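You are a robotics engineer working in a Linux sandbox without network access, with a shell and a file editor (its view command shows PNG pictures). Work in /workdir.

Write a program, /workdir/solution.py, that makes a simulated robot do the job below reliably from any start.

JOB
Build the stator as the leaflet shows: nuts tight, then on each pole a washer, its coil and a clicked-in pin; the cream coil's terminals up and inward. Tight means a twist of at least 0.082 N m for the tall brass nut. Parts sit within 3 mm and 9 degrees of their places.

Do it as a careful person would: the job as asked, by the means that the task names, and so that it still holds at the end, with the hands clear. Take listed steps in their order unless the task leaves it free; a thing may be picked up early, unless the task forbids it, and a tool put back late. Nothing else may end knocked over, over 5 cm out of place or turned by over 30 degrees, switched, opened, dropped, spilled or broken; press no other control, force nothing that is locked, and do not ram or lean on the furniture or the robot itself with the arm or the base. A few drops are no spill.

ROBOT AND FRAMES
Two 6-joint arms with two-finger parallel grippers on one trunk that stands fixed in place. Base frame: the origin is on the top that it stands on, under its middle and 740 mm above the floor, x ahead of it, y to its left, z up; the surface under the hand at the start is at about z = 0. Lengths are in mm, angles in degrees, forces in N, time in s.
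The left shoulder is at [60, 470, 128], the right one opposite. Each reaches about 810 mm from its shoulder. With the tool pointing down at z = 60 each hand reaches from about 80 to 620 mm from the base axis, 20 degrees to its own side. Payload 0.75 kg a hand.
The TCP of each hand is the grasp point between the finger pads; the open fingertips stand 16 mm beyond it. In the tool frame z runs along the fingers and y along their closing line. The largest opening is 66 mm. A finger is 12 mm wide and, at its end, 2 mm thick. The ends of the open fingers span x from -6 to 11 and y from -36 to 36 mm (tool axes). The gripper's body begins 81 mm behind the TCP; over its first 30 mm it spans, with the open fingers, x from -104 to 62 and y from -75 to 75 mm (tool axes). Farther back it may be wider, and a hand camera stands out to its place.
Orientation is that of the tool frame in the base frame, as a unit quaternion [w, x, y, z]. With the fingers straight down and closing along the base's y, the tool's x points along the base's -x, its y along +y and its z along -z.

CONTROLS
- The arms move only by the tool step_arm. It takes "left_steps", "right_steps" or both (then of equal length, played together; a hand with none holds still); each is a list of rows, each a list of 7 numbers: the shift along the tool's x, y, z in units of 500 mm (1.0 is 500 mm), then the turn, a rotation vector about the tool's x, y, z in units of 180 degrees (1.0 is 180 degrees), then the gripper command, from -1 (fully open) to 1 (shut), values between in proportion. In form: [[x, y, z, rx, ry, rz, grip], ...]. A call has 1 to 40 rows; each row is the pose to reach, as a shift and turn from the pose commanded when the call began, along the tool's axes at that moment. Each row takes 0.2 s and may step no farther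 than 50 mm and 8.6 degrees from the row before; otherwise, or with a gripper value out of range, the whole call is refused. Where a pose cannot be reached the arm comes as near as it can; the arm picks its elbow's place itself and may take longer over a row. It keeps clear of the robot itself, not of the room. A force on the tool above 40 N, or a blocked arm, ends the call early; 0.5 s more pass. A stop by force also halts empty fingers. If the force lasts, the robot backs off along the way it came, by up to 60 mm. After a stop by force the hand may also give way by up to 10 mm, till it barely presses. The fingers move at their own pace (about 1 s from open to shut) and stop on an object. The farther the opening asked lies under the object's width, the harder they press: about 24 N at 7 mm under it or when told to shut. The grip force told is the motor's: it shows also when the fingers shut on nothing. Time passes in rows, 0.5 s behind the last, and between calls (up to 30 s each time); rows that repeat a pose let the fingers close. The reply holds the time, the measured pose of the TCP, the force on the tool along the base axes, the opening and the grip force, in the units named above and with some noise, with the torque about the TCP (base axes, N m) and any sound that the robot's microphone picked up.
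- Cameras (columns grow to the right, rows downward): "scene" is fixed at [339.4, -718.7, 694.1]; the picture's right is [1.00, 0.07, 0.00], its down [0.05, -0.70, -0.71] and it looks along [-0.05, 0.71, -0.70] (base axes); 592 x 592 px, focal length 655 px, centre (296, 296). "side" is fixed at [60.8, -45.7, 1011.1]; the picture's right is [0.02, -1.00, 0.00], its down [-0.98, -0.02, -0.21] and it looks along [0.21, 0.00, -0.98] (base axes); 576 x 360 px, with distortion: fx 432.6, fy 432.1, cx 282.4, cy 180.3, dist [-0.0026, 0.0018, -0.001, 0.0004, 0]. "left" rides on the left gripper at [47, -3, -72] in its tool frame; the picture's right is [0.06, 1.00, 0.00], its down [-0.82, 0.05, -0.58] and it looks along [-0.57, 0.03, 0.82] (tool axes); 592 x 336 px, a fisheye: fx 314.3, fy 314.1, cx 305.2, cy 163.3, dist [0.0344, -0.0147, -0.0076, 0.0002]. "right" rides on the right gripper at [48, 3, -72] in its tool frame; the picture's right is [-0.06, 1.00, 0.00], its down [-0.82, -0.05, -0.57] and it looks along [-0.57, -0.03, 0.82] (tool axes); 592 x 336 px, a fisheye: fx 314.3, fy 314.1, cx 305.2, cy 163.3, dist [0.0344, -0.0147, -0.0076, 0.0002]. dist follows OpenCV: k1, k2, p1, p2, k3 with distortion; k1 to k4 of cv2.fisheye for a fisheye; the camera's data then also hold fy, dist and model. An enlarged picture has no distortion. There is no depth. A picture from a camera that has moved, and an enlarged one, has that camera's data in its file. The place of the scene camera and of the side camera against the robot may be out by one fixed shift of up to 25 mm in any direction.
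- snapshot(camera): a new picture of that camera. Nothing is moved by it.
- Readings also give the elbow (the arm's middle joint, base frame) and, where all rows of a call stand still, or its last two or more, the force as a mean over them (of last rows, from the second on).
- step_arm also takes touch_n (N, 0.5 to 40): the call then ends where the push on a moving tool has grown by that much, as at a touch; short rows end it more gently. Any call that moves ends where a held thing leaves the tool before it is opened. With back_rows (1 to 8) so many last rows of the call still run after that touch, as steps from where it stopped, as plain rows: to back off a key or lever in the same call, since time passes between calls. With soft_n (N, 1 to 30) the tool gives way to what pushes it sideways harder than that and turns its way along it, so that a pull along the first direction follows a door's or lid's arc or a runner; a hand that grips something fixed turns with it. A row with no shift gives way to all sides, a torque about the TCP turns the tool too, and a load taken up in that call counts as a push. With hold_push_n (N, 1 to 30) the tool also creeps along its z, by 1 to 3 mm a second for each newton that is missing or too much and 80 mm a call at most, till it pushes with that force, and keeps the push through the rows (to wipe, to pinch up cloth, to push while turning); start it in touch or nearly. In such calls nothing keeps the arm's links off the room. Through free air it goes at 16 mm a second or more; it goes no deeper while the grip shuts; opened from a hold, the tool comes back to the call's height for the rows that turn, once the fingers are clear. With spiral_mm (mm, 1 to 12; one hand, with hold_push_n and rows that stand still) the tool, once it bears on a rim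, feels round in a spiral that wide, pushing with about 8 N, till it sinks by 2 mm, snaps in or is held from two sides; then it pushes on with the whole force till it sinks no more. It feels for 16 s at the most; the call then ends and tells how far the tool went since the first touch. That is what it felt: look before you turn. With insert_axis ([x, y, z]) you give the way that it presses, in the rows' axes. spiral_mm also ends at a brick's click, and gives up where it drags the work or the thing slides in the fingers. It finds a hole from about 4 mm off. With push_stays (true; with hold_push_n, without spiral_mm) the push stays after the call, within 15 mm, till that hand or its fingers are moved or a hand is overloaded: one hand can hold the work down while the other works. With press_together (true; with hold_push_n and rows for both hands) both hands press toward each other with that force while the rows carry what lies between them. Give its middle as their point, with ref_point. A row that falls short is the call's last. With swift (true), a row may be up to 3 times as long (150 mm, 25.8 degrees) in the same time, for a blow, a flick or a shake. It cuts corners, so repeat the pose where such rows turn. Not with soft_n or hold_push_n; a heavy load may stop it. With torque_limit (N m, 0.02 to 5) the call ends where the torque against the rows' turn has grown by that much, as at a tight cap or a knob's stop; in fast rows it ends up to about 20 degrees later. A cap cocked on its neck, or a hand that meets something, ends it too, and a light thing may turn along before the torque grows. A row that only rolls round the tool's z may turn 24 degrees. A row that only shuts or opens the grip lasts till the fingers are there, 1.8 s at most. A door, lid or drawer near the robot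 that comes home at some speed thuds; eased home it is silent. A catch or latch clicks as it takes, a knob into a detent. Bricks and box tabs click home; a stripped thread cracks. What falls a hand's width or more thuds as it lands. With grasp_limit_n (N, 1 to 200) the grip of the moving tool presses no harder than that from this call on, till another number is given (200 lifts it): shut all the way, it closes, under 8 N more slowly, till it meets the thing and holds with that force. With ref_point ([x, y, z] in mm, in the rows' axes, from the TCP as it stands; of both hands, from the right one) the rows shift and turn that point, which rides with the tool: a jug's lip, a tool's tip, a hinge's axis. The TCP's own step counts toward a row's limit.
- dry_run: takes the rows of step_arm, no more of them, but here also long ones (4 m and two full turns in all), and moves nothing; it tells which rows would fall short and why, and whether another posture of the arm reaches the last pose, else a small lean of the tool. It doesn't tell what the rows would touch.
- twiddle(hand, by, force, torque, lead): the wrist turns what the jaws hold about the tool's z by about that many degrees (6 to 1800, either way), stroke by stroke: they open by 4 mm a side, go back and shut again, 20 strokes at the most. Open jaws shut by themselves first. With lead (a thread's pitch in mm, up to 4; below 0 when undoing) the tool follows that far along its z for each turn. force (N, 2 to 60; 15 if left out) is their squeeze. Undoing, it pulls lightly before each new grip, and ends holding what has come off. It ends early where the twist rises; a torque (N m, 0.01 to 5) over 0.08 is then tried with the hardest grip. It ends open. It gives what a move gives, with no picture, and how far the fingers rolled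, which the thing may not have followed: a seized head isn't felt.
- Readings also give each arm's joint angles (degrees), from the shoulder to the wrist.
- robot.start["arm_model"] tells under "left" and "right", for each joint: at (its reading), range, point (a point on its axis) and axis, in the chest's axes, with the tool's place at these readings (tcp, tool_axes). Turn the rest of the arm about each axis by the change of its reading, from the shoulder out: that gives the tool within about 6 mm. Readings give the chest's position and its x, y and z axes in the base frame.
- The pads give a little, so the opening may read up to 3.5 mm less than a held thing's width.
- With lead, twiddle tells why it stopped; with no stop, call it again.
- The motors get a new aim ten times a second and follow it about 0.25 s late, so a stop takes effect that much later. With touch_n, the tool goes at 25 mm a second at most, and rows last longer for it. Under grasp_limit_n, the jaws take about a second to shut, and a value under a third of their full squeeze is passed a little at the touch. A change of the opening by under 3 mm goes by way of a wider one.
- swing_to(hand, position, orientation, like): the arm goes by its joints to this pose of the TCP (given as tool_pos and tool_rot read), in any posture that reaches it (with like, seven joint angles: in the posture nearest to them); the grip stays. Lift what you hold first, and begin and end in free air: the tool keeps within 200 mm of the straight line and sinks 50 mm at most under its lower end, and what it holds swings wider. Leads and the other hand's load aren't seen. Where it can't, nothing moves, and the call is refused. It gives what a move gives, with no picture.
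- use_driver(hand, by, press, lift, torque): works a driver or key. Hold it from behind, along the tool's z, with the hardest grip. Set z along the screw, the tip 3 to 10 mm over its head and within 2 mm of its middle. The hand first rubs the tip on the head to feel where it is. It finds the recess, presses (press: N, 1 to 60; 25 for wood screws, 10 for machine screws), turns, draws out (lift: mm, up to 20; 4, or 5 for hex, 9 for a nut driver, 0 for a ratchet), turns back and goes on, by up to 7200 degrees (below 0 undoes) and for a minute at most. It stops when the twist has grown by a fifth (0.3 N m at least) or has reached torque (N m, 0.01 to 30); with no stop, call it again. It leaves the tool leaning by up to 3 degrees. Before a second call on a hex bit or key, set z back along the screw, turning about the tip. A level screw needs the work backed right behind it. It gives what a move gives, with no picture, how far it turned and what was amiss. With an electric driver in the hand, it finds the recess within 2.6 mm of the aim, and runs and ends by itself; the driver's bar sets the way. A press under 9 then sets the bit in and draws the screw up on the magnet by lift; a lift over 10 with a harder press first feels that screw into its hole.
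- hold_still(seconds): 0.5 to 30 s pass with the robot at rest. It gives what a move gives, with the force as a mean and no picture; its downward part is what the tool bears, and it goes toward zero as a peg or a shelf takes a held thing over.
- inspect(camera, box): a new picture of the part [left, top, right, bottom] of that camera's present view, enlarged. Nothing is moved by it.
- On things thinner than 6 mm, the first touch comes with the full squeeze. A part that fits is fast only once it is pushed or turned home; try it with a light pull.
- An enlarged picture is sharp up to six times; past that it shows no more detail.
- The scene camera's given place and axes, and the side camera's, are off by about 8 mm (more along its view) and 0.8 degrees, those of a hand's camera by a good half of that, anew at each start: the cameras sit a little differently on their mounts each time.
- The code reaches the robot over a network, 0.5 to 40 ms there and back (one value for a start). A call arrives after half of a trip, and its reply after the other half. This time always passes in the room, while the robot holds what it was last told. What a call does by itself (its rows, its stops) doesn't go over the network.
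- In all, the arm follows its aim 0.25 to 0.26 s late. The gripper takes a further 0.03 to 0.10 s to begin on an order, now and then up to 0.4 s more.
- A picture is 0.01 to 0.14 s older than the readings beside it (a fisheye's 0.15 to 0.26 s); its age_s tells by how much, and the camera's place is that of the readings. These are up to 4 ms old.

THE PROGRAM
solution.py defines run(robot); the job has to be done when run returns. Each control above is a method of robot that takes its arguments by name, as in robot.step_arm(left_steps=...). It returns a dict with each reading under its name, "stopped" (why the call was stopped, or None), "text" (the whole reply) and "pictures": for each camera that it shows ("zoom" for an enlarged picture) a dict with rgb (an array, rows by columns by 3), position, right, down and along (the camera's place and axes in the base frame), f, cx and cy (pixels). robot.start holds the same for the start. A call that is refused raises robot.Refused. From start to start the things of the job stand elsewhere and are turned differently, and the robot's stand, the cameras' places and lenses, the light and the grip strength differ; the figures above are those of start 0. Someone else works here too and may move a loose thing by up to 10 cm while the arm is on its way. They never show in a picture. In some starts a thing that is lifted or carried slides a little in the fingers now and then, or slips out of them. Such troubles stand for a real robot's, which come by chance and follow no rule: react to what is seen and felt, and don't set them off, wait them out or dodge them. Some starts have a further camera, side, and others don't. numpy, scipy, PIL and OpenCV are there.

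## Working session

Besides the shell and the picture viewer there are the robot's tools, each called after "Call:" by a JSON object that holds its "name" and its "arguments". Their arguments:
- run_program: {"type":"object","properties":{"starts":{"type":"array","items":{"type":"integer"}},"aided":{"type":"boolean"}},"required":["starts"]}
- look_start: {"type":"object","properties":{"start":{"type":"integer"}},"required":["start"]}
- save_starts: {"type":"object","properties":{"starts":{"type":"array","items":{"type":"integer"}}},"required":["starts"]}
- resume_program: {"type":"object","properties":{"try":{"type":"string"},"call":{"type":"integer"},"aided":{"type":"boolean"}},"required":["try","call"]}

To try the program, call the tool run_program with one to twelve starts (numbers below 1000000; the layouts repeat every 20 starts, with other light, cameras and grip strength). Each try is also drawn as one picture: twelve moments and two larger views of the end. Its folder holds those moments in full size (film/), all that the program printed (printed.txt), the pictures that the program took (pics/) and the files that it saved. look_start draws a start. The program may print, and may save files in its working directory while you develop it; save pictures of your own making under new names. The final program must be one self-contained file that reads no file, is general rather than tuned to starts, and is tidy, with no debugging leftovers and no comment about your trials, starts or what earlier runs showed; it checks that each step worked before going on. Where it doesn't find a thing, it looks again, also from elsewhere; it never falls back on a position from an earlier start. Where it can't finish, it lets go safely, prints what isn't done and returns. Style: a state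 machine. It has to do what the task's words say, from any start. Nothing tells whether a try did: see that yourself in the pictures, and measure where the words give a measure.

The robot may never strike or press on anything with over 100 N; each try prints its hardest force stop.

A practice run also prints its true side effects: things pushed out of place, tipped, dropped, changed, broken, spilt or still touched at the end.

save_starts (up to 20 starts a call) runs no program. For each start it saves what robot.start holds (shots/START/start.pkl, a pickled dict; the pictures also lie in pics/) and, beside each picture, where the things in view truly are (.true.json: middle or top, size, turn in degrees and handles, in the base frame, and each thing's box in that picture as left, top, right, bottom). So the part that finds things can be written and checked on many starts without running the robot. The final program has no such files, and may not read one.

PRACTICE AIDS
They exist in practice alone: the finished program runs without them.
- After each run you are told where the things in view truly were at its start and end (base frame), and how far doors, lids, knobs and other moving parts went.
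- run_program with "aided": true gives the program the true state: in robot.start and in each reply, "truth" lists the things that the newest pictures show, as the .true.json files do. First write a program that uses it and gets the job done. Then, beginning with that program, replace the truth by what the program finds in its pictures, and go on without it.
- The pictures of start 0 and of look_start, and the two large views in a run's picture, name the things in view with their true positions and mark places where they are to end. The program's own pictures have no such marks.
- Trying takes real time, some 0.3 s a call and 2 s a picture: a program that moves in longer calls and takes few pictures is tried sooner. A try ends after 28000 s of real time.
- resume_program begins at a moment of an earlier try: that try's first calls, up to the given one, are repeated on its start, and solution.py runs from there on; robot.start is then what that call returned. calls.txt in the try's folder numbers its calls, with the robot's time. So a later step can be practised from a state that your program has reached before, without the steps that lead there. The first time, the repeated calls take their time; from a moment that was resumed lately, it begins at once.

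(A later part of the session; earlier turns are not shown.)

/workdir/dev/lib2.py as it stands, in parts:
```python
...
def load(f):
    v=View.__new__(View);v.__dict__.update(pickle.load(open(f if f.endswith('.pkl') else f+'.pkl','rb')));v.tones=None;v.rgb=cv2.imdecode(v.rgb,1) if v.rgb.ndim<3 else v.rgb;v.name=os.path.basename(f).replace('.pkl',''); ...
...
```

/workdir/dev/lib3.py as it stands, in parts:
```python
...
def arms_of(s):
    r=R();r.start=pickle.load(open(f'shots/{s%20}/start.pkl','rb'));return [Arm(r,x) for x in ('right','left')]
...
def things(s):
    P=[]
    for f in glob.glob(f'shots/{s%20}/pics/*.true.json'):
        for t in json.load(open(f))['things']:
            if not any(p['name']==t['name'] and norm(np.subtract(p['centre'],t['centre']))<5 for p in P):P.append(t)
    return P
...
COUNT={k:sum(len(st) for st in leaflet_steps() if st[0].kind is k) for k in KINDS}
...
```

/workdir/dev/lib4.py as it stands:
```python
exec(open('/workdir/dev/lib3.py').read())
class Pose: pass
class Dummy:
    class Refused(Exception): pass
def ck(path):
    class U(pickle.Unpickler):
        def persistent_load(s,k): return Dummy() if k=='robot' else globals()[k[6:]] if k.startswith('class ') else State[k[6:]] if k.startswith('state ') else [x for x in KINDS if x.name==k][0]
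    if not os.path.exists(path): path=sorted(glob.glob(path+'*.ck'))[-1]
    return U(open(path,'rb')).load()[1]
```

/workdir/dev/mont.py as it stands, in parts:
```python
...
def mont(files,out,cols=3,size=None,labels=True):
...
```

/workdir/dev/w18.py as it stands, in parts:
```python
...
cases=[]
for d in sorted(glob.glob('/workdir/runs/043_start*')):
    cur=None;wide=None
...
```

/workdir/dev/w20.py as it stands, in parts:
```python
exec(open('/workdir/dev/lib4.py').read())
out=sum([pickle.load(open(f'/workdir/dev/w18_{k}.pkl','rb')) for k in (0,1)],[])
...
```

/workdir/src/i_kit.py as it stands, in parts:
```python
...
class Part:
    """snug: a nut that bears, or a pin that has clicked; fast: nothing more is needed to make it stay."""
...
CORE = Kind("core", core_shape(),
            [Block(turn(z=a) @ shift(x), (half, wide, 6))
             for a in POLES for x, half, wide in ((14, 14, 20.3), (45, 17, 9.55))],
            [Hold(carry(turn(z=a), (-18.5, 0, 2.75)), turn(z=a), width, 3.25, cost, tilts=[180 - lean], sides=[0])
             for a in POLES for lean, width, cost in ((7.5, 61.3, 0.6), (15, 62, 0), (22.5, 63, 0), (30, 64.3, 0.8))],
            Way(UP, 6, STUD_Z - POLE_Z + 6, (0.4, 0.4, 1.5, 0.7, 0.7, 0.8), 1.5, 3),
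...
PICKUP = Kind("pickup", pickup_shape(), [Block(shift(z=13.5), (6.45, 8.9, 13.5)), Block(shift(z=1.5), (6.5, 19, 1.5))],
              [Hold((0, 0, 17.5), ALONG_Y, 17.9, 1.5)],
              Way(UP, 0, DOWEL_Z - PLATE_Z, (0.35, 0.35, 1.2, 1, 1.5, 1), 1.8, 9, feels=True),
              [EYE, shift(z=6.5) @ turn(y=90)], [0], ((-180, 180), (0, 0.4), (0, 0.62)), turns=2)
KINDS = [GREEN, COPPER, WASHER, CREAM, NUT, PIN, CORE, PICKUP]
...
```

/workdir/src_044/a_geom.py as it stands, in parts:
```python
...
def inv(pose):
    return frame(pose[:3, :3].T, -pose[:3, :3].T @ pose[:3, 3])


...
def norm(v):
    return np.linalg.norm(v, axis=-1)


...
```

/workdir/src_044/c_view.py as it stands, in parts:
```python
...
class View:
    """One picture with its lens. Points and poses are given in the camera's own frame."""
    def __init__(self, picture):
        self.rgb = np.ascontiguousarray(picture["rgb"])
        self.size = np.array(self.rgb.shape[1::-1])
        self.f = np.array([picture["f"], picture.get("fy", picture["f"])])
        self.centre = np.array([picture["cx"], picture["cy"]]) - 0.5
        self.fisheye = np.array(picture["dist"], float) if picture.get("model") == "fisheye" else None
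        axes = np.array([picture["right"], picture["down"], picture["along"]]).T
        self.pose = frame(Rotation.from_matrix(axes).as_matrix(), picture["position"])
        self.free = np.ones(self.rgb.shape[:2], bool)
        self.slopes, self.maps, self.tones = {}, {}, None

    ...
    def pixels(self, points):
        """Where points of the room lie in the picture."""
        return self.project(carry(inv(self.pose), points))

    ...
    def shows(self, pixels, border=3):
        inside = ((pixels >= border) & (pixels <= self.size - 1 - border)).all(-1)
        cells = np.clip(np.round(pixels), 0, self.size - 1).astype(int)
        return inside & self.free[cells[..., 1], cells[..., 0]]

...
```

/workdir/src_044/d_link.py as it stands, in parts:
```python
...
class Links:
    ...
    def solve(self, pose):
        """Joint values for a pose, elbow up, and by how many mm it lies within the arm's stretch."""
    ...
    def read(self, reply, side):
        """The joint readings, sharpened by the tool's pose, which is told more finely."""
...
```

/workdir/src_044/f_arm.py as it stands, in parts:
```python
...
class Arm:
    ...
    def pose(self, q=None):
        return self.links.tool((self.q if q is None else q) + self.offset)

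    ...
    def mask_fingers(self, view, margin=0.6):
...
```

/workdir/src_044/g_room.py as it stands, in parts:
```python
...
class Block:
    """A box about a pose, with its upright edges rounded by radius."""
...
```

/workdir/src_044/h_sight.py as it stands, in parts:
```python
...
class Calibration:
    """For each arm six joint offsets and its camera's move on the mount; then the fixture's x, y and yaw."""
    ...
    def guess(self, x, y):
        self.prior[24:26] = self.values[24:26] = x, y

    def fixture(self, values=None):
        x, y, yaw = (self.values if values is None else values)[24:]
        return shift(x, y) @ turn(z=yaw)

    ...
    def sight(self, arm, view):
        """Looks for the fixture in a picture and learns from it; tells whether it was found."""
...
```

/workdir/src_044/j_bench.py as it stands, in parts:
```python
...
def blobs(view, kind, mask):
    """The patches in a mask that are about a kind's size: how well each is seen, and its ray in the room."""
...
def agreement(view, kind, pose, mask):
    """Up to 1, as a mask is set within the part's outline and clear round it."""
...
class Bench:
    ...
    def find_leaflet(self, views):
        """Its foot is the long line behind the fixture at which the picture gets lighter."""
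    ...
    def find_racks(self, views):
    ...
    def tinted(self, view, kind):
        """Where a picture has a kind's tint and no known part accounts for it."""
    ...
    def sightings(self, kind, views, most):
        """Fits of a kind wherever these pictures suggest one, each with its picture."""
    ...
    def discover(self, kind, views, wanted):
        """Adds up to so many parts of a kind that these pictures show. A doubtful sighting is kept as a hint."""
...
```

View /workdir/dev/m.jpg

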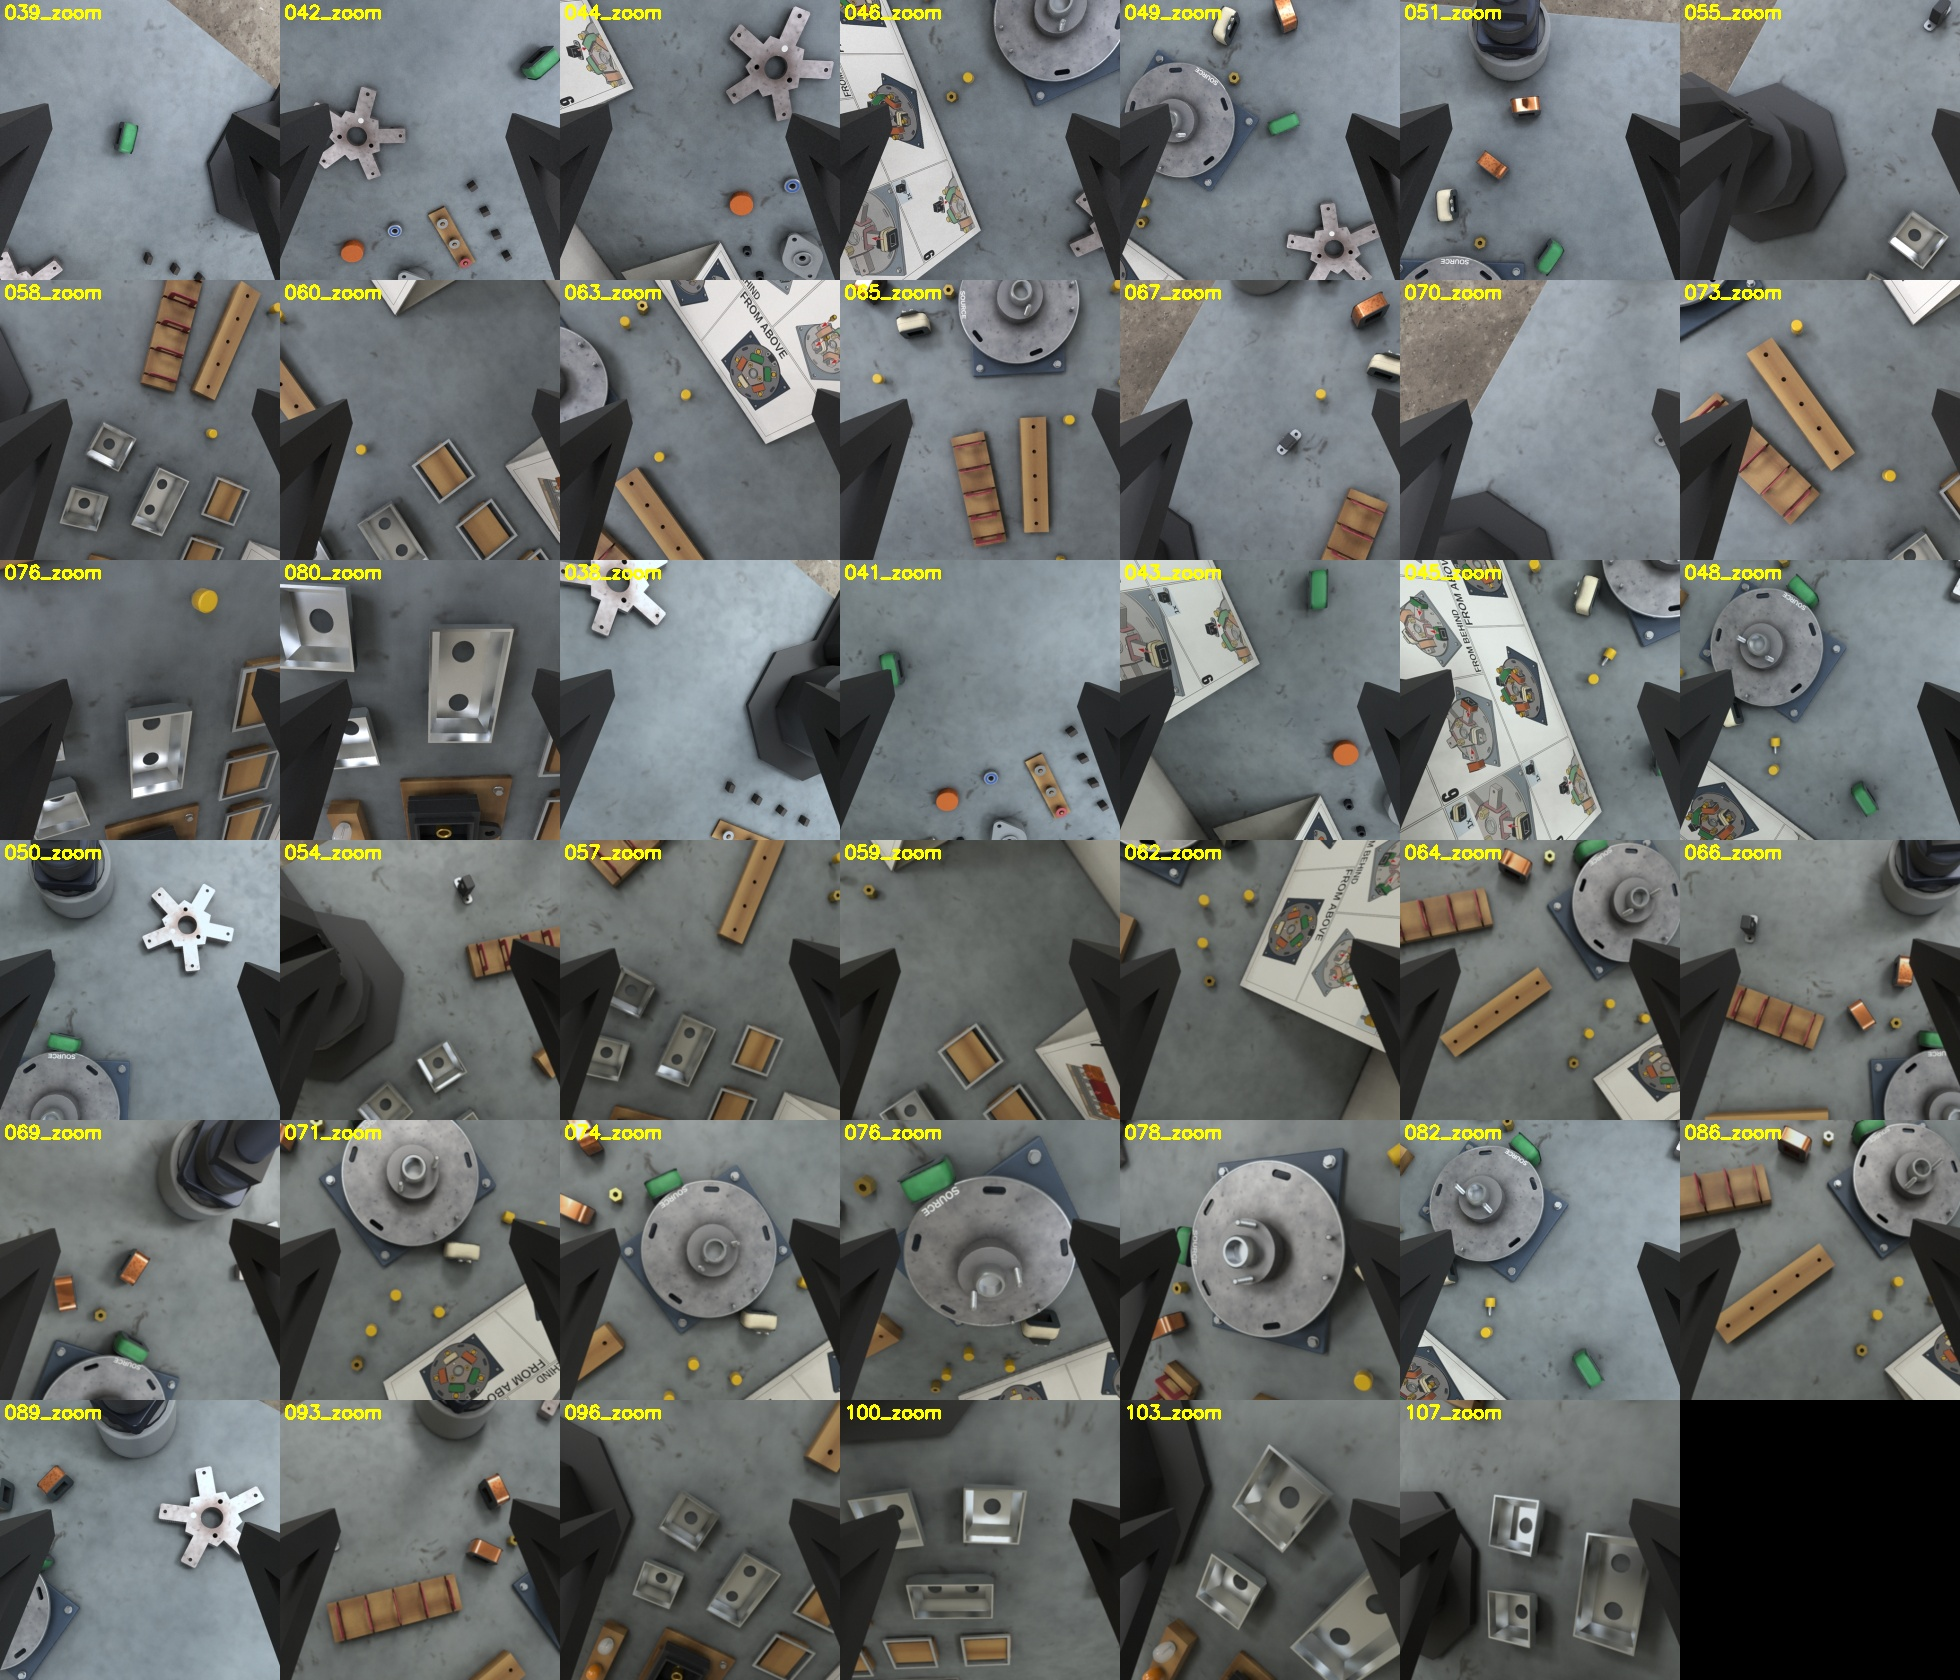

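```bash
cd /workdir; cat src/h_sight*; sed -n '/^def locate/,$p' src/c_view.py src/[a-z]_*.py | head -40; grep -n "def locate" src/*; python - <<'E'
import json,glob,os
for run in('047_start79','047_start90'):
    fs=sorted(glob.glob(f'/workdir/runs/{run}/pics/*_zoom.json'),key=lambda f:int(os.path.basename(f).split('_')[0]))
    print([(int(os.path.basename(f).split('_')[0]),round(json.load(open(f))['f'])) for f in fs[:45]])
E
ls runs/047_start79/pics | head; head -60 runs/047_start79/calls.txt | tr '\n' ';'
```

```text
# ---------------------------------------------------------------------------------------------
# Locating shapes, and learning from the fixture how the joints and cameras are off.
# ---------------------------------------------------------------------------------------------

def locate(view, shape, guesses, cov, reach=0.0, blockers=(), tries=3, boldness=1.0):
    """The best fit near any of these poses in the room; reach: how far sideways it may lie, in mm;
    boldness: the share of cov that is searched for other fits than the nearest."""
    back = inv(view.pose)
    blockers = [(other, back @ place) for other, place in blockers]
    starts = [(back @ guess, 0) for guess in guesses]
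    if reach:
        starts = sorted((slide(view, shape, pose, reach, blockers) for pose, _ in starts), key=lambda s: -s[1])[:tries]
    best = Fit(starts[0][0])
    for pose, _ in starts:
        fit = refine(view, shape, search(view, shape, pose, boldness * cov, blockers), cov, blockers, prior=pose)
        best = fit if fit.quality > best.quality else best
    best.pose = view.pose @ best.pose
    return best


class Calibration:
    """For each arm six joint offsets and its camera's move on the mount; then the fixture's x, y and yaw."""

    def __init__(self, arms):
        self.arms, self.sightings, self.prior = arms, [], np.zeros(27)
        self.width = np.r_[np.tile([1.2, 0.6, 0.6, 3.5, 2.5, 3.5, 5, 5, 5, 0.5, 0.5, 0.5], 2), 80, 80, 6]
        self.values, self.cov = self.prior.copy(), np.diag(self.width ** 2)

    def guess(self, x, y):
        self.prior[24:26] = self.values[24:26] = x, y

    def fixture(self, values=None):
        x, y, yaw = (self.values if values is None else values)[24:]
        return shift(x, y) @ turn(z=yaw)

    def expected(self, values, arm, q):
        """The fixture as the camera should see it at these readings."""
        own = values[12 * self.arms.index(arm):][:12]
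        return inv(arm.links.tool(q + own[:6]) @ arm.told_mount @ nudge(own[6:])) @ self.fixture(values)

    def slope(self, arm, q):
        pose, slope = self.expected(self.values, arm, q), np.zeros((6, 27))
        for k in [*range(12 * self.arms.index(arm), 12 * self.arms.index(arm) + 12), 24, 25, 26]:
            slope[:, k] = gap(pose, self.expected(self.values + 1e-3 * np.eye(27)[k], arm, q)) / 1e-3
        return slope

    def doubt(self, arm, q):
        slope = self.slope(arm, q)
        return slope @ self.cov @ slope.T + spread(0.3, 0.2)

    def add(self, arm, view, fit):
        noise = np.linalg.inv(fit.info + 1e-4 * np.eye(6)) + spread(0.25, 0.18)
        self.sightings.append((arm, view.q, inv(view.pose) @ fit.pose, np.linalg.inv(noise)))
        for k in range(4):
            normal, pull = np.diag(self.width ** -2.0), (self.prior - self.values) / self.width ** 2
            for seer, q, pose, weight in self.sightings:
                miss, slope = gap(self.expected(self.values, seer, q), pose), self.slope(seer, q)
                weight = weight / (1 + miss @ weight @ miss / 30 * (k > 1))
                normal, pull = normal + slope.T @ weight @ slope, pull + slope.T @ weight @ miss
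            self.cov = np.linalg.inv(normal)
            self.values = self.values + self.cov @ pull
        for seer, own in zip(self.arms, self.values[:24].reshape(2, 12)):
            seer.offset, seer.mount = own[:6], seer.told_mount @ nudge(own[6:])

    def sight(self, arm, view):
        """Looks for the fixture in a picture and learns from it; tells whether it was found."""
        fixture, doubt = self.fixture(), self.doubt(arm, view.q)
        loose = np.sqrt(np.diag(doubt))
        reach = 3 * loose[:3].max()
        if reach > 7.5:
            places = (-80, 0, 80) if reach > 55 else [0]
            yaws = np.arange(-2, 3) * 0.7 * loose[5] if loose[5] > 2 else [0]
            guesses = [shift(x, y) @ fixture @ turn(z=yaw) for x, y, yaw in lattice(places, places, yaws)]
            cov = spread(3, (loose[3], loose[4], 2)) + spread((0, 0, min(reach / 3, 10)), 0, inv(fixture) @ view.pose)
            fit = locate(view, FIXTURE, guesses, cov, min(reach, 50), tries=5)
        else:
            fit = locate(view, FIXTURE, [fixture], 3 * doubt + spread(0.5, 0.3))
        found = fit.quality > 0.6 and fit.count > 250
        if found:
            self.add(arm, view, fit)
        return found


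def locate(view, shape, guesses, cov, reach=0.0, blockers=(), tries=3, boldness=1.0):
    """The best fit near any of these poses in the room; reach: how far sideways it may lie, in mm;
    boldness: the share of cov that is searched for other fits than the nearest."""
    back = inv(view.pose)
    blockers = [(other, back @ place) for other, place in blockers]
    starts = [(back @ guess, 0) for guess in guesses]
    if reach:
        starts = sorted((slide(view, shape, pose, reach, blockers) for pose, _ in starts), key=lambda s: -s[1])[:tries]
    best = Fit(starts[0][0])
    for pose, _ in starts:
        fit = refine(view, shape, search(view, shape, pose, boldness * cov, blockers), cov, blockers, prior=pose)
        best = fit if fit.quality > best.quality else best
    best.pose = view.pose @ best.pose
    return best


class Calibration:
    """For each arm six joint offsets and its camera's move on the mount; then the fixture's x, y and yaw."""

    def __init__(self, arms):
        self.arms, self.sightings, self.prior = arms, [], np.zeros(27)
        self.width = np.r_[np.tile([1.2, 0.6, 0.6, 3.5, 2.5, 3.5, 5, 5, 5, 0.5, 0.5, 0.5], 2), 80, 80, 6]
        self.values, self.cov = self.prior.copy(), np.diag(self.width ** 2)

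    def guess(self, x, y):
        self.prior[24:26] = self.values[24:26] = x, y

    def fixture(self, values=None):
        x, y, yaw = (self.values if values is None else values)[24:]
        return shift(x, y) @ turn(z=yaw)

    def expected(self, values, arm, q):
        """The fixture as the camera should see it at these readings."""
        own = values[12 * self.arms.index(arm):][:12]
        return inv(arm.links.tool(q + own[:6]) @ arm.told_mount @ nudge(own[6:])) @ self.fixture(values)

    def slope(self, arm, q):
        pose, slope = self.expected(self.values, arm, q), np.zeros((6, 27))
        for k in [*range(12 * self.arms.index(arm), 12 * self.arms.index(arm) + 12), 24, 25, 26]:
            slope[:, k] = gap(pose, self.expected(self.values + 1e-3 * np.eye(27)[k], arm, q)) / 1e-3
src/h_sight.py:5:def locate(view, shape, guesses, cov, reach=0.0, blockers=(), tries=3, boldness=1.0):
[(7, 525), (11, 576), (14, 571), (16, 574), (19, 573), (25, 449), (29, 576), (32, 573), (34, 586), (37, 573), (39, 546), (42, 546), (44, 546), (46, 546), (49, 546), (51, 546), (55, 546), (58, 546), (60, 546), (63, 546), (65, 546), (67, 546), (70, 546), (73, 546), (74, 1823), (76, 546), (77, 1705), (80, 546), (81, 1125), (85, 450), (96, 450), (99, 450), (112, 442), (119, 440), (122, 440), (124, 440), (138, 443), (141, 1137), (149, 1030), (152, 940), (162, 1065), (166, 1114), (231, 1085), (234, 1063), (292, 1083)]
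[(6, 529), (11, 578), (14, 571), (16, 576), (19, 573), (24, 448), (28, 573), (31, 578), (33, 574), (36, 573), (38, 546), (41, 546), (43, 546), (45, 546), (48, 546), (50, 546), (54, 546), (57, 546), (59, 546), (62, 546), (64, 546), (66, 546), (69, 546), (71, 546), (74, 546), (76, 546), (78, 546), (82, 546), (86, 546), (89, 546), (93, 546), (94, 2155), (96, 546), (97, 2205), (100, 546), (101, 1591), (103, 546), (104, 1214), (107, 546), (108, 1212), (112, 448), (122, 447), (124, 448), (126, 448), (136, 450)]
000_left.json
000_left.png
000_right.json
000_right.png
000_scene.json
000_scene.png
000_side.json
000_side.png
007_zoom.json
007_zoom.png
1 1.3 s swing_to;2 5.0 s step_arm;3 5.7 s swing_to;4 11.2 s step_arm;5 11.3 s inspect;6 18.0 s step_arm;7 22.9 s step_arm;8 22.9 s inspect;9 28.0 s step_arm;10 28.0 s inspect;11 32.2 s step_arm;12 32.2 s inspect;13 38.8 s step_arm;14 38.8 s inspect;15 45.0 s step_arm;16 49.7 s step_arm;17 51.0 s step_arm;18 51.0 s inspect;19 57.3 s step_arm;20 60.0 s step_arm;21 60.0 s inspect;22 63.9 s step_arm;23 63.9 s inspect;24 67.6 s step_arm;25 67.6 s inspect;26 72.6 s step_arm;27 72.6 s inspect;28 77.1 s step_arm;29 77.1 s inspect;30 79.6 s step_arm;31 79.6 s inspect;32 82.0 s step_arm;33 82.0 s inspect;34 84.3 s step_arm;35 84.3 s inspect;36 87.1 s step_arm;37 87.1 s inspect;38 89.6 s step_arm;39 89.6 s inspect;40 93.8 s step_arm;41 97.3 s step_arm;42 97.3 s inspect;43 99.7 s step_arm;44 99.7 s inspect;45 102.8 s step_arm;46 102.9 s inspect;47 105.6 s step_arm;48 105.6 s inspect;49 108.2 s step_arm;50 108.2 s inspect;51 110.7 s step_arm;52 110.7 s inspect;53 113.1 s step_arm;54 113.1 s inspect;55 146.6 s step_arm;56 146.6 s inspect;57 148.9 s inspect;58 153.0 s step_arm;59 153.0 s inspect;60 154.8 s inspect;
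```

```bash
cd /workdir; cat > dev/lib5.py <<'E'
exec(open('/workdir/dev/lib4.py').read())
def pics(run):
    return {int(os.path.basename(f).split('_')[0]):f for f in glob.glob(f'/workdir/runs/{run}/pics/*_zoom.json')}
def getview(f,arm):
    p=json.load(open(f));p['rgb']=cv2.imread(f[:-4]+'png')[:,:,::-1];v=View(p);v.no=int(os.path.basename(f).split('_')[0])
    v.q=arm.links.solve(v.pose@inv(arm.told_mount))[0];v.pose=arm.pose(v.q)@arm.mount;arm.width=66;arm.mask_fingers(v);v.arm=arm;return v
def nearest_arm(f,arms):
    p=json.load(open(f));at=np.array(p['position'])+np.array(p['along'])*p['position'][2]/-p['along'][2]
    return min(arms,key=lambda a:norm(a.links.shoulder-at))
def replay(run):
    cache=f'/workdir/dev/cache_{run}.pkl'
    s=int(run.split('start')[1]);arms=arms_of(s);P=pics(run);N=sorted(P)
    if os.path.exists(cache): offs,fx,k=pickle.load(open(cache,'rb'))
    else:
        C=Calibration(arms);k=0
        for arm in arms:
            seen=tried=0
            while seen<5 and tried<9:
                if not C.sightings: C.guess(320-90*(tried//5),(-40,-190,110,-300,220)[tried%5])
                seen+=C.sight(arm,getview(P[N[k]],arm));k+=1;tried+=1
        offs,fx=[(a.offset,a.mount) for a in arms],C.fixture();pickle.dump((offs,fx,k),open(cache,'wb'))
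    for a,(o,m) in zip(arms,offs): a.offset,a.mount=o,m
    B=Bench(arms);B.fixture=fx;V=[]
    for j,n in enumerate(N[k:k+16]):
        if abs(json.load(open(P[n]))['f']-546)>1: break
        V.append(getview(P[n],arms[j<6] if j<12 else nearest_arm(P[n],arms)))
    return B,V,P
E
cat > dev/t1.py <<'E'
exec(open('/workdir/dev/lib5.py').read())
run=sys.argv[1];B,V,P=replay(run);V=V[:13];print(run,B.fixture[:3,3],[v.no for v in V])
B.find_leaflet(V);B.find_racks(V)
for k in KINDS[:-1]:
    if k is not CORE: B.discover(k,V,COUNT[k])
T=[t for t in things(int(run.split('start')[1])) if 'pickup' in t['name']][0];print(T)
masks={v:B.tinted(v,PICKUP) for v in V}
pt=[(w,ray,v) for v in V for w,ray in blobs(v,PICKUP,masks[v])];pt.sort(key=lambda p:-p[0]);print(len(pt))
for j,(w,ray,v) in enumerate(pt):
    d=norm(np.cross(np.array(T['centre'])-v.pose[:3,3],ray))
    if d<25: print(j,w,v.no,d)
S=B.sightings(PICKUP,V,26)
for f,v in S: print(v.no,'%.2f'%f.quality,'%.2f'%agreement(v,PICKUP,f.pose,masks[v]),f.pose[:3,3],f.pose[2,2].round(1))
ims=[]
for v in V:
    im=v.rgb[:,:,::-1].copy();im[masks[v]>0]=im[masks[v]>0]//2+np.uint8([0,0,120]);ims.append(im)
mont(ims,f'dev/m_{run}.jpg',5,390)
E
time (python dev/t1.py 047_start79 > dev/o1.txt & python dev/t1.py 047_start90 > dev/o2.txt; wait); cat dev/o1.txt dev/o2.txt
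```

```text
047_start79 [352.26 -48.83   0.  ] [39, 42, 44, 46, 49, 51, 55, 58, 60, 63, 65, 67, 70]
{'name': 'black pickup', 'centre': [162.0, -201.0, 14.0], 'size': [38.0, 13.0, 27.0], 'yaw': -102.0, 'tilt': 0, 'foot_top_z': [0.0, 27.0], 'box': [278, 286, 289, 303]}
94
22 0.7332595961611387 67 11.928720842441434
28 0.6895234219303525 55 9.73607349474355
79 0.4050498751891759 67 7.054111114455375
44 0.43 0.69 [400.11 175.52   6.55] -0.0
44 0.37 1.00 [388.83 219.42   6.53] 0.0
44 0.49 0.00 [342.95 180.    -0.06] 1.0
63 0.42 0.00 [ 375.31 -273.37   -0.02] 1.0
44 0.60 0.00 [385.19 260.58   0.21] 1.0
65 0.63 0.00 [ 305.05 -263.46   13.13] 1.0
60 0.45 1.00 [ 394.42 -504.96   -0.02] 1.0
46 0.48 0.89 [429.36 -42.18  25.19] 1.0
65 0.40 0.38 [ 371.69 -137.26   31.46] 0.0
42 0.40 1.00 [370.98 209.74   0.09] 1.0
46 0.41 0.80 [375.33 -42.46  25.15] 1.0
65 0.50 0.57 [ 390.99 -267.96    6.64] 0.0
58 0.44 0.05 [ 181.31 -428.22    0.04] 1.0
63 0.41 0.63 [ 317.54 -256.11    6.13] 0.0
63 0.45 0.46 [421.69 -82.95  -0.02] 1.0
49 0.50 0.00 [349.52 181.04  -0.2 ] 1.0
65 0.41 0.57 [362.43 -66.43  25.19] 1.0
60 0.47 0.59 [ 489.57 -466.71    6.65] -0.1
60 0.54 0.00 [ 453.75 -454.76    0.09] 1.0
51 0.32 0.45 [ 51.47 -27.27   6.44] 0.0
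55 0.40 0.40 [ 163.48 -499.1    -0.02] 1.0
60 0.44 0.11 [ 389.74 -267.47    6.44] -0.0
67 0.90 0.51 [ 165.09 -200.1    -0.04] 1.0
49 0.36 1.00 [376.05 206.16  -0.07] 1.0
49 0.39 0.78 [418.69 196.62   0.04] 1.0
55 0.54 0.61 [ 255.28 -451.97    6.57] 0.0
047_start90 [297.52   2.25   0.  ] [38, 41, 43, 45, 48, 50, 54, 57, 59, 62, 64, 66, 69]
{'name': 'black pickup', 'centre': [55.0, -231.0, 14.0], 'size': [38.0, 13.0, 27.0], 'yaw': 170.0, 'tilt': 0, 'foot_top_z': [0.0, 27.0], 'box': [335, 299, 348, 315]}
95
26 0.7252909414013867 66 2.7440498535503477
33 0.6938286575281208 54 5.7974652922196945
64 0.40 0.87 [ 336.34 -218.11   13.02] 1.0
38 0.43 0.17 [ 65.07 214.94   6.44] 0.0
62 0.33 0.71 [ 329.71 -173.54    6.24] -0.0
66 0.69 0.01 [ 198.68 -213.64    6.49] -0.0
45 0.37 0.00 [351.74  22.34   0.1 ] 1.0
59 0.32 0.76 [ 348.35 -438.2     0.06] 1.0
38 0.42 0.56 [102.26 139.94  -0.18] 1.0
50 0.22 0.49 [ 77.14 120.61   6.55] 0.0
64 0.34 0.40 [305.41 -90.21  31.79] -0.0
38 0.37 1.00 [ 59.65 148.62   0.05] 1.0
66 0.50 0.48 [273.23 -84.27  12.28] 0.1
57 0.58 0.00 [ 180.14 -256.82    6.86] 0.0
48 0.74 0.00 [358.12  29.19  -0.19] 1.0
57 0.46 0.80 [ 249.24 -401.02    6.6 ] 0.1
69 0.34 1.00 [51.37  3.52  0.01] 1.0
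62 0.40 0.02 [366.27 -73.75  31.68] -0.0
48 0.45 0.61 [318.36  11.99  24.91] 1.0
59 0.48 0.78 [ 444.46 -401.08    0.07] 1.0
57 0.45 0.00 [ 320.62 -281.9     0.07] 1.0
50 0.31 1.00 [ 55.86 147.96  -0.02] 1.0
50 0.34 1.00 [ 27.66 107.23   0.04] 1.0
50 0.34 0.06 [ 94.36 175.59  -0.24] 1.0
54 0.53 0.00 [ 164.3  -271.27   13.  ] 1.0
66 0.31 0.66 [287.93 -33.81  31.71] 0.0
64 0.32 0.84 [290.15 -17.43  25.3 ] 1.0
50 0.32 0.19 [ 45.87 -16.05   0.04] 1.0
real	0m41.937s
user	1m20.347s
sys	0m0.656s
```

View /workdir/dev/m_047_start79.jpg

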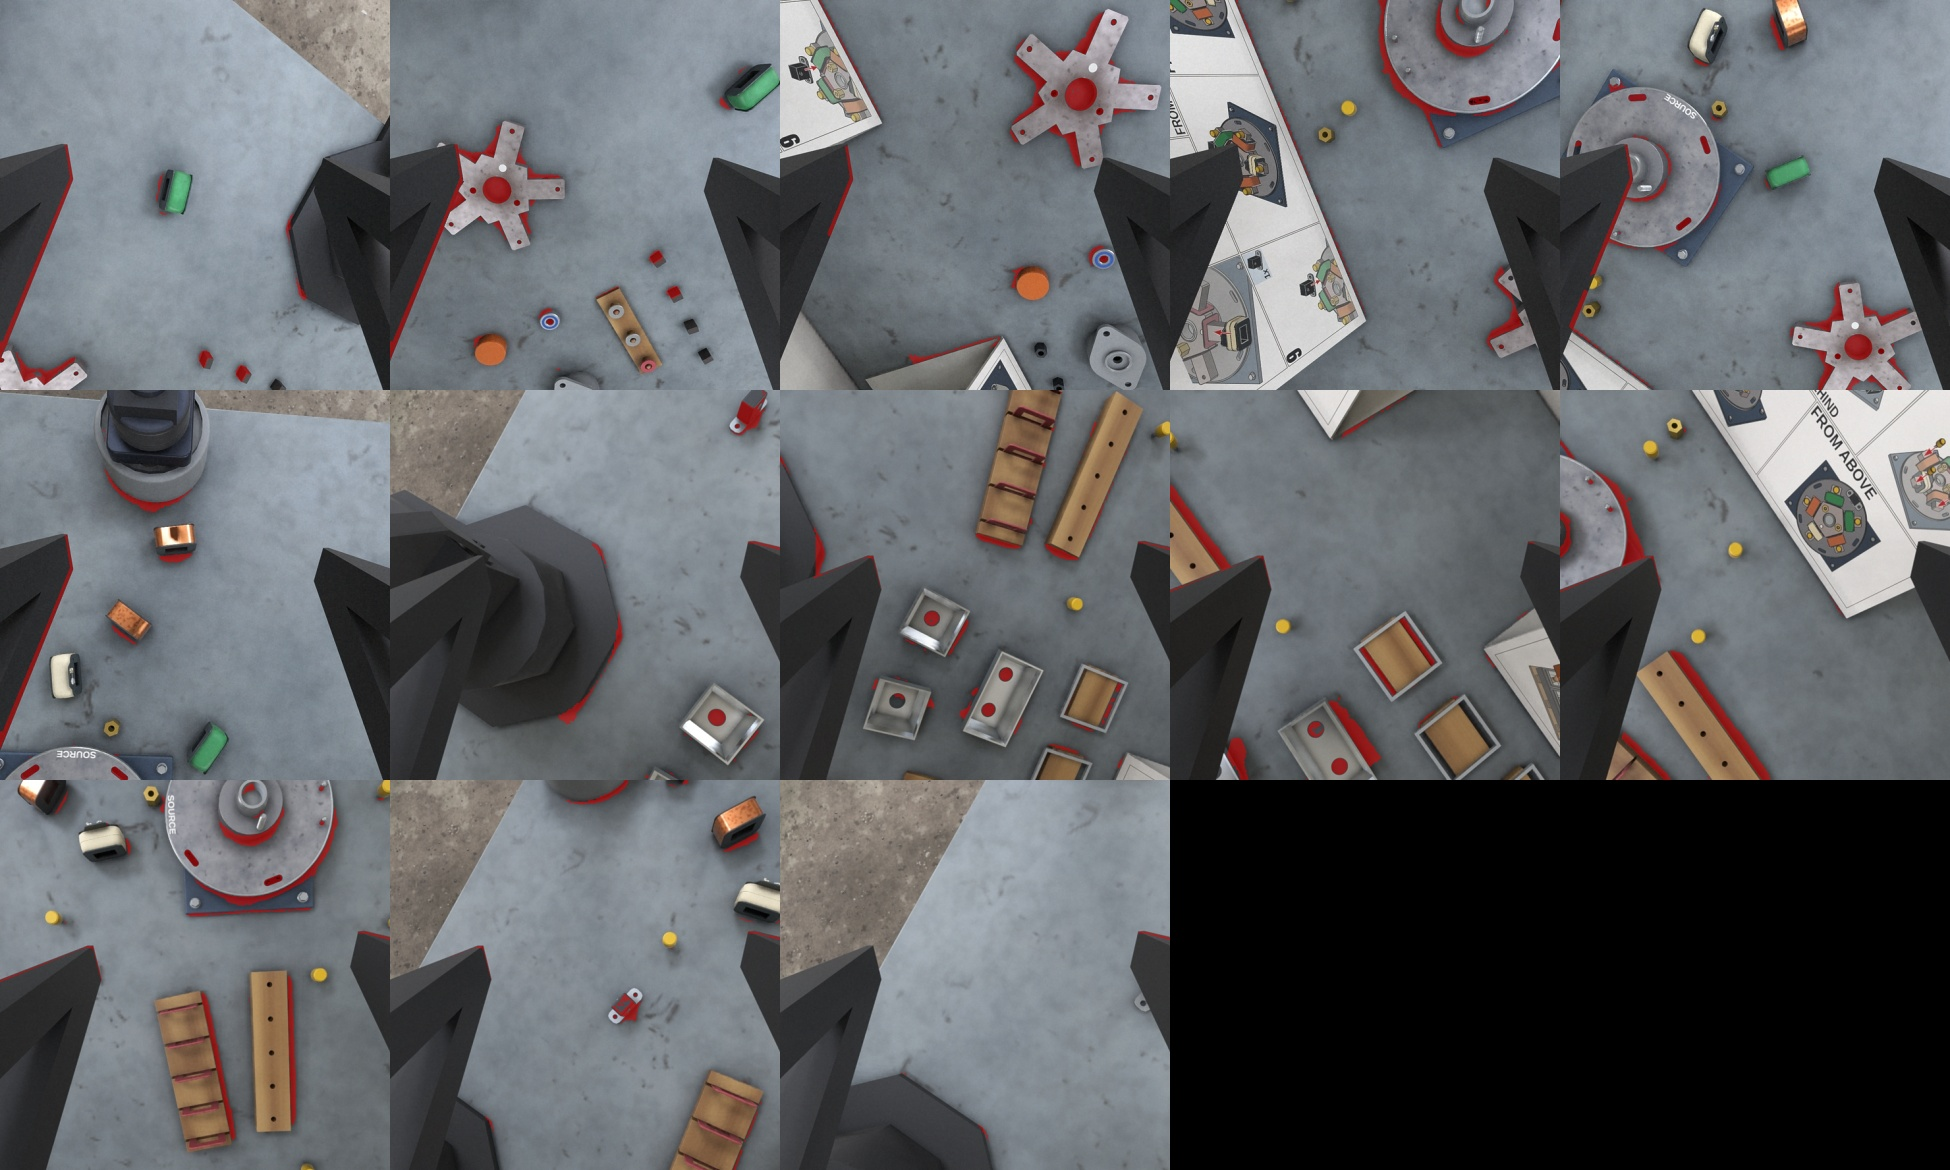

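```bash
cd /workdir; cat > dev/t2.py <<'E'
exec(open('/workdir/dev/lib5.py').read())
# cache survey state (bench with all other parts, views) for many runs
part=int(sys.argv[1])
runs=sorted(os.path.basename(d) for d in glob.glob('runs/04[47]_start*'))
for run in runs[part::2]:
    B,V,P=replay(run);V=V[:13];B.find_leaflet(V);B.find_racks(V)
    for k in KINDS[:-1]: B.discover(k,V,COUNT[k])
    st=dict(leaflet=B.leaflet,racks=[(b.pose,b.half) for b in B.racks],parts=[(p.kind.name,p.pose) for p in B.parts])
    pickle.dump(st,open(f'dev/bench_{run}.pkl','wb'));print(run,len(V),len(B.parts),{k.name:len([p for p in B.parts if p.kind is k])-COUNT[k] for k in KINDS[:-1] if len([p for p in B.parts if p.kind is k])!=COUNT[k]},flush=True)
E
(nohup python dev/t2.py 0 > dev/o1.txt 2>&1 &); (nohup python dev/t2.py 1 > dev/o2.txt 2>&1 &) ; ls runs/041_start59 | head -20; ls runs/039_start30/*plan.ck | head -2; grep -n "discover pickup" runs/041_start59/log.txt; sed -n 1,25p runs/041_start59/log.txt | cut -c1-150
```

```text
c0000_calibrate.ck
c0027_survey.ck
c0055_fetch.ck
c0055_plan.ck
c0058_grip.ck
c0065_lift.ck
c0067_set_down.ck
c0075_fetch.ck
c0075_plan.ck
c0079_grip.ck
c0084_lift.ck
c0086_bring.ck
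c0088_enter.ck
c0095_bring.ck
c0095_enter.ck
c0100_push.ck
c0102_release.ck
c0106_check.ck
c0107_fetch.ck
c0107_plan.ck
runs/039_start30/c0052_plan.ck
runs/039_start30/c0098_plan.ck
20:   discover pickup [55] (166,-200,-0|1.0) 
#0 t0 cpu1 CALIBRATE 
   sight right True v5 q0.92 n700/1 [348.8  -47.12  -0.93]
   sight right True v8 q0.85 n700/1 [349.24 -46.42   0.78]
   sight right True v10 q0.86 n700/1 [348.46 -46.6    0.28]
   sight right True v12 q0.88 n700/1 [349.38 -45.65   0.39]
   sight right True v14 q0.84 n700/1 [349.26 -45.77   0.25]
   sight left True v18 q0.89 n700/1 [346.34 -43.78   0.64]
   sight left True v21 q0.81 n700/1 [351.15 -47.09   0.02]
   sight left True v23 q0.81 n700/1 [350.67 -46.83   0.15]
   sight left True v25 q0.90 n700/1 [352.06 -47.86   0.03]
   sight left True v27 q0.87 n700/1 [351.84 -47.79   0.14]
#27 t70 cpu7 SURVEY 
   discover green coil [55] (279,64,15|1.0) (132,239,15|1.0) 
   discover copper coil [55] (170,-14,15|1.0) (94,24,14|1.0) 
   discover washer [55] (302,-344,19|1.0) (288,-250,19|1.0) (284,-219,18|1.0) (299,-313,18|1.0) (292,-281,19|1.0) 
   discover cream coil [55] (222,-67,14|1.0) 
   discover nut [55] (505,-20,6|1.0) (267,-24,6|1.0) 
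   discover pin [55] (172,-131,11|1.0) (401,-381,11|1.0) (483,-148,11|1.0) (413,-191,11|-1.0) (475,-31,11|1.0) 
   discover core [55] (375,213,6|1.0) 
   discover pickup [55] (166,-200,-0|1.0) 
#55 t112 cpu60 PLAN 
#55 t112 cpu61 FETCH core left (375,213) seat0 lean15 try1 miss0 stage(170,92)
   examine v58 q0.91 n700/5 [-1.    1.26 -0.16 -0.19 -0.33  0.02] z 5.8
#58 t149 cpu62 GRIP 
   settle True 1 [-0.26 -0.1   0.53 -0.42 -0.09  0.03]
```

```bash
cd /workdir; cat src/b_shape.py | sed -n 1,114p; cat dev/o1.txt dev/o2.txt
```

```text
# ---------------------------------------------------------------------------------------------
# Shapes: stacks of outlines, kept as sampled edges (to fit) and as solids (to hide and avoid).
# ---------------------------------------------------------------------------------------------

def circle(radius, x=0.0, y=0.0, n=32):
    a = np.arange(n) * 2 * np.pi / n
    return np.c_[x + radius * np.cos(a), y + radius * np.sin(a)]


def oblong(hx, hy, radius=0.0, n=5):
    corners = np.array([[1, 1], [-1, 1], [-1, -1], [1, -1]])
    if not radius:
        return corners * np.array([hx, hy], float)
    a = (np.arange(4)[:, None] + np.linspace(0, 1, n + 1)) * np.pi / 2
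    arcs = radius * np.stack([np.cos(a), np.sin(a)], -1)
    return ((corners * [hx - radius, hy - radius])[:, None] + arcs).reshape(-1, 2)


def spun(outline, angle):
    return outline @ turn(z=angle)[:2, :2].T


class Solid:
    """An extruded outline with holes; it tells how deep points lie in it."""

    def __init__(self, outline, holes, low, high, pose):
        self.back, self.low, self.high = inv(pose), low, high
        self.cell = max(0.15, np.ptp(outline, axis=0).max() / 400)
        self.corner = outline.min(0) - 1
        self.far = outline.max(0) + 1
        mask = np.zeros(np.ceil((self.far - self.corner) / self.cell + 1).astype(int)[::-1], np.uint8)
        for loop, value in [(outline, 1)] + [(hole, 0) for hole in holes]:
            points = np.round((loop - self.corner) / self.cell * 16).astype(np.int32)
            cv2.fillPoly(mask, [points], value, shift=4)
        self.depth = cv2.distanceTransform(mask, cv2.DIST_L2, 3) * self.cell

    def hides(self, eye, points, margin=0.4):
        eye, points = carry(self.back, eye), carry(self.back, points)
        ray = eye - points
        ray[np.abs(ray) < 1e-9] = 1e-9
        a = (np.r_[self.corner, self.low + margin / 2] - points) / ray
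        b = (np.r_[self.far, self.high - margin / 2] - points) / ray
        enter, leave = np.maximum(np.minimum(a, b).max(1), 0), np.minimum(np.maximum(a, b).min(1), 1)
        hit = np.flatnonzero(enter < leave)
        along = enter[hit, None] + (leave - enter)[hit, None] * np.linspace(0, 1, 20)
        cells = ((points[hit, None, :2] + along[..., None] * ray[hit, None, :2] - self.corner) / self.cell + 0.5)
        cells = cells.astype(int)
        hidden = np.zeros(len(points), bool)
        hidden[hit] = self.depth[cells[..., 1], cells[..., 0]].max(1, initial=0) > margin + self.cell
        return hidden


class Shape:
    """Edge samples: place, tangent, the two faces' normals, crease or not, and dark side if any."""

    def __init__(self, spacing):
        self.spacing, self.solids = spacing, []
        self.samples = np.zeros((0, 14))

    def edge(self, a, b, left, right, crease, tone=0):
        """Straight edges from a to b; tone 1 means that the left, seen from outside, is darker."""
        a, b, left, right = (np.atleast_2d(np.asarray(v, float)) for v in (a, b, left, right))
        flags = np.c_[np.broadcast_to(crease, len(a)), np.broadcast_to(tone, len(a))]
        reach = np.cumsum(norm(b - a)) / self.spacing
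        count = np.diff(np.r_[0, np.floor(reach + 0.537)]).astype(int)
        which = np.repeat(np.arange(len(a)), count)
        part = (np.arange(len(which)) - np.repeat(np.cumsum(count) - count, count) + 0.5) / count[which]
        rows = np.c_[a, unit(b - a), left, right, flags][which]
        rows[:, :3] += (b - a)[which] * part[:, None]
        self.samples = np.vstack([self.samples, rows])

    def loft(self, outline, levels, pose=EYE, creases=None, hole=False, sides=True):
        """Walls through levels of (z, inset). creases: per level 1 sharp, 0 rounded, None unused."""
        outline = outline[::-1] if hole else outline
        step = unit(np.roll(outline, -1, 0) - outline)
        out = np.c_[step[:, 1], -step[:, 0]]
        before = np.roll(out, 1, 0)
        bend = (out * before).sum(1)
        mitre = (out + before) / (1 + bend)[:, None]
        rings = [carry(pose, np.c_[outline - inset * mitre, np.full(len(outline), z)]) for z, inset in levels]
        along = np.c_[step, np.zeros(len(step))] @ pose[:3, :3].T
        cap = np.tile(pose[:3, 2], (len(outline), 1))
        faces = [-cap] + [unit(np.cross(along, b - a)) for a, b in zip(rings, rings[1:])] + [cap]
        for k, ring in enumerate(rings):
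            crease = 1 if creases is None else creases[k]
            if crease is not None:
                self.edge(ring, np.roll(ring, -1, 0), faces[k + 1], faces[k], crease)
            if sides and k and norm(ring[0] - rings[k - 1][0]) > 2.07 * self.spacing:
                self.edge(rings[k - 1], ring, np.roll(faces[k], 1, 0), faces[k], bend < np.cos(40 * RAD))

    def mark(self, outline, z, tone, pose=EYE):
        """A flat outline on a face that looks along z; tone 1 if it is darker inside, -1 if lighter."""
        ring = carry(pose, np.c_[outline, np.full(len(outline), z)])
        cap = np.tile(pose[:3, 2], (len(ring), 1))
        self.edge(ring, np.roll(ring, -1, 0), cap, cap, 1, tone)

    def solid(self, outline, low, high, pose=EYE, holes=()):
        self.solids.append(Solid(outline, holes, low, high, pose))

    def hides(self, eye, points, margin=0.4):
        hidden = np.zeros(len(points), bool)
        for solid in self.solids:
            hidden |= solid.hides(eye, points, margin)
        return hidden

    def seen_from(self, eye):
        rows = self.samples
        ray = unit(eye - rows[:, :3])
        left, right = (ray * rows[:, 6:9]).sum(1), (ray * rows[:, 9:12]).sum(1)
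        outline = (left > 0) != (right > 0)
        rows = rows[outline | ((rows[:, 12] > 0) & (left > 0))]
        return rows[~self.hides(eye, rows[:, :3])]
```

```bash
cd /workdir; cat >> dev/lib5.py <<'E'
KN={k.name:k for k in KINDS}
def state(run):
    """bench without the pickup, survey views"""
    if run[:3] in('044','047'):
        B,V,P=replay(run);V=V[:13];st=pickle.load(open(f'/workdir/dev/bench_{run}.pkl','rb'))
        B.leaflet=st['leaflet'];B.racks=[Block(*r) for r in st['racks']];B.parts=[Part(KN[n],p) for n,p in st['parts']];return B,V
    d=f'/workdir/runs/{run}/';n0=int(os.path.basename(sorted(glob.glob(d+'c*_survey.ck'))[0])[1:5]);f=sorted(glob.glob(d+'c*_plan.ck'))[0];n1=int(os.path.basename(f)[1:5])
    o=ck(f).bench;B=Bench(o.arms);B.fixture,B.leaflet,B.racks=o.fixture,o.leaflet,o.racks;B.parts=[p for p in o.parts if p.kind is not PICKUP]
    return B,[load(f) for f in sorted(glob.glob(d+'v*.pkl')) if n0<int(os.path.basename(f)[1:5])<=n1]
def truth(run,name='pickup'):
    return np.array([t for t in things(int(run.split('start')[1])) if name in t['name']][0]['centre'])
E
cat > dev/t3.py <<'E'
exec(open('/workdir/dev/lib5.py').read())
ims=[]
for run in sorted(os.path.basename(d) for d in glob.glob('runs/039_start*')+glob.glob('runs/041_start*')+glob.glob('runs/042_start*')+glob.glob('runs/043_start*')):
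    try: B,V=state(run)
    except Exception as e: print(run,repr(e)[:80]);continue
    T=truth(run);n=0
    for v in V:
        p=v.pixels(T)
        if v.shows(p,20) and n<2:
            n+=1;ims.append(cv2.resize(cv2.getRectSubPix(v.rgb[:,:,::-1].copy(),(90,90),tuple(map(float,p))),(135,135)))
    if not n: print(run,'unseen')
mont(ims,'dev/m.jpg',12)
E
time python dev/t3.py; cat dev/o1.txt dev/o2.txt
```

```text
044_start60 12 18 {}
044_start61 13 17 {'pin': -1}
real	0m12.535s
user	0m4.786s
sys	0m0.482s
```

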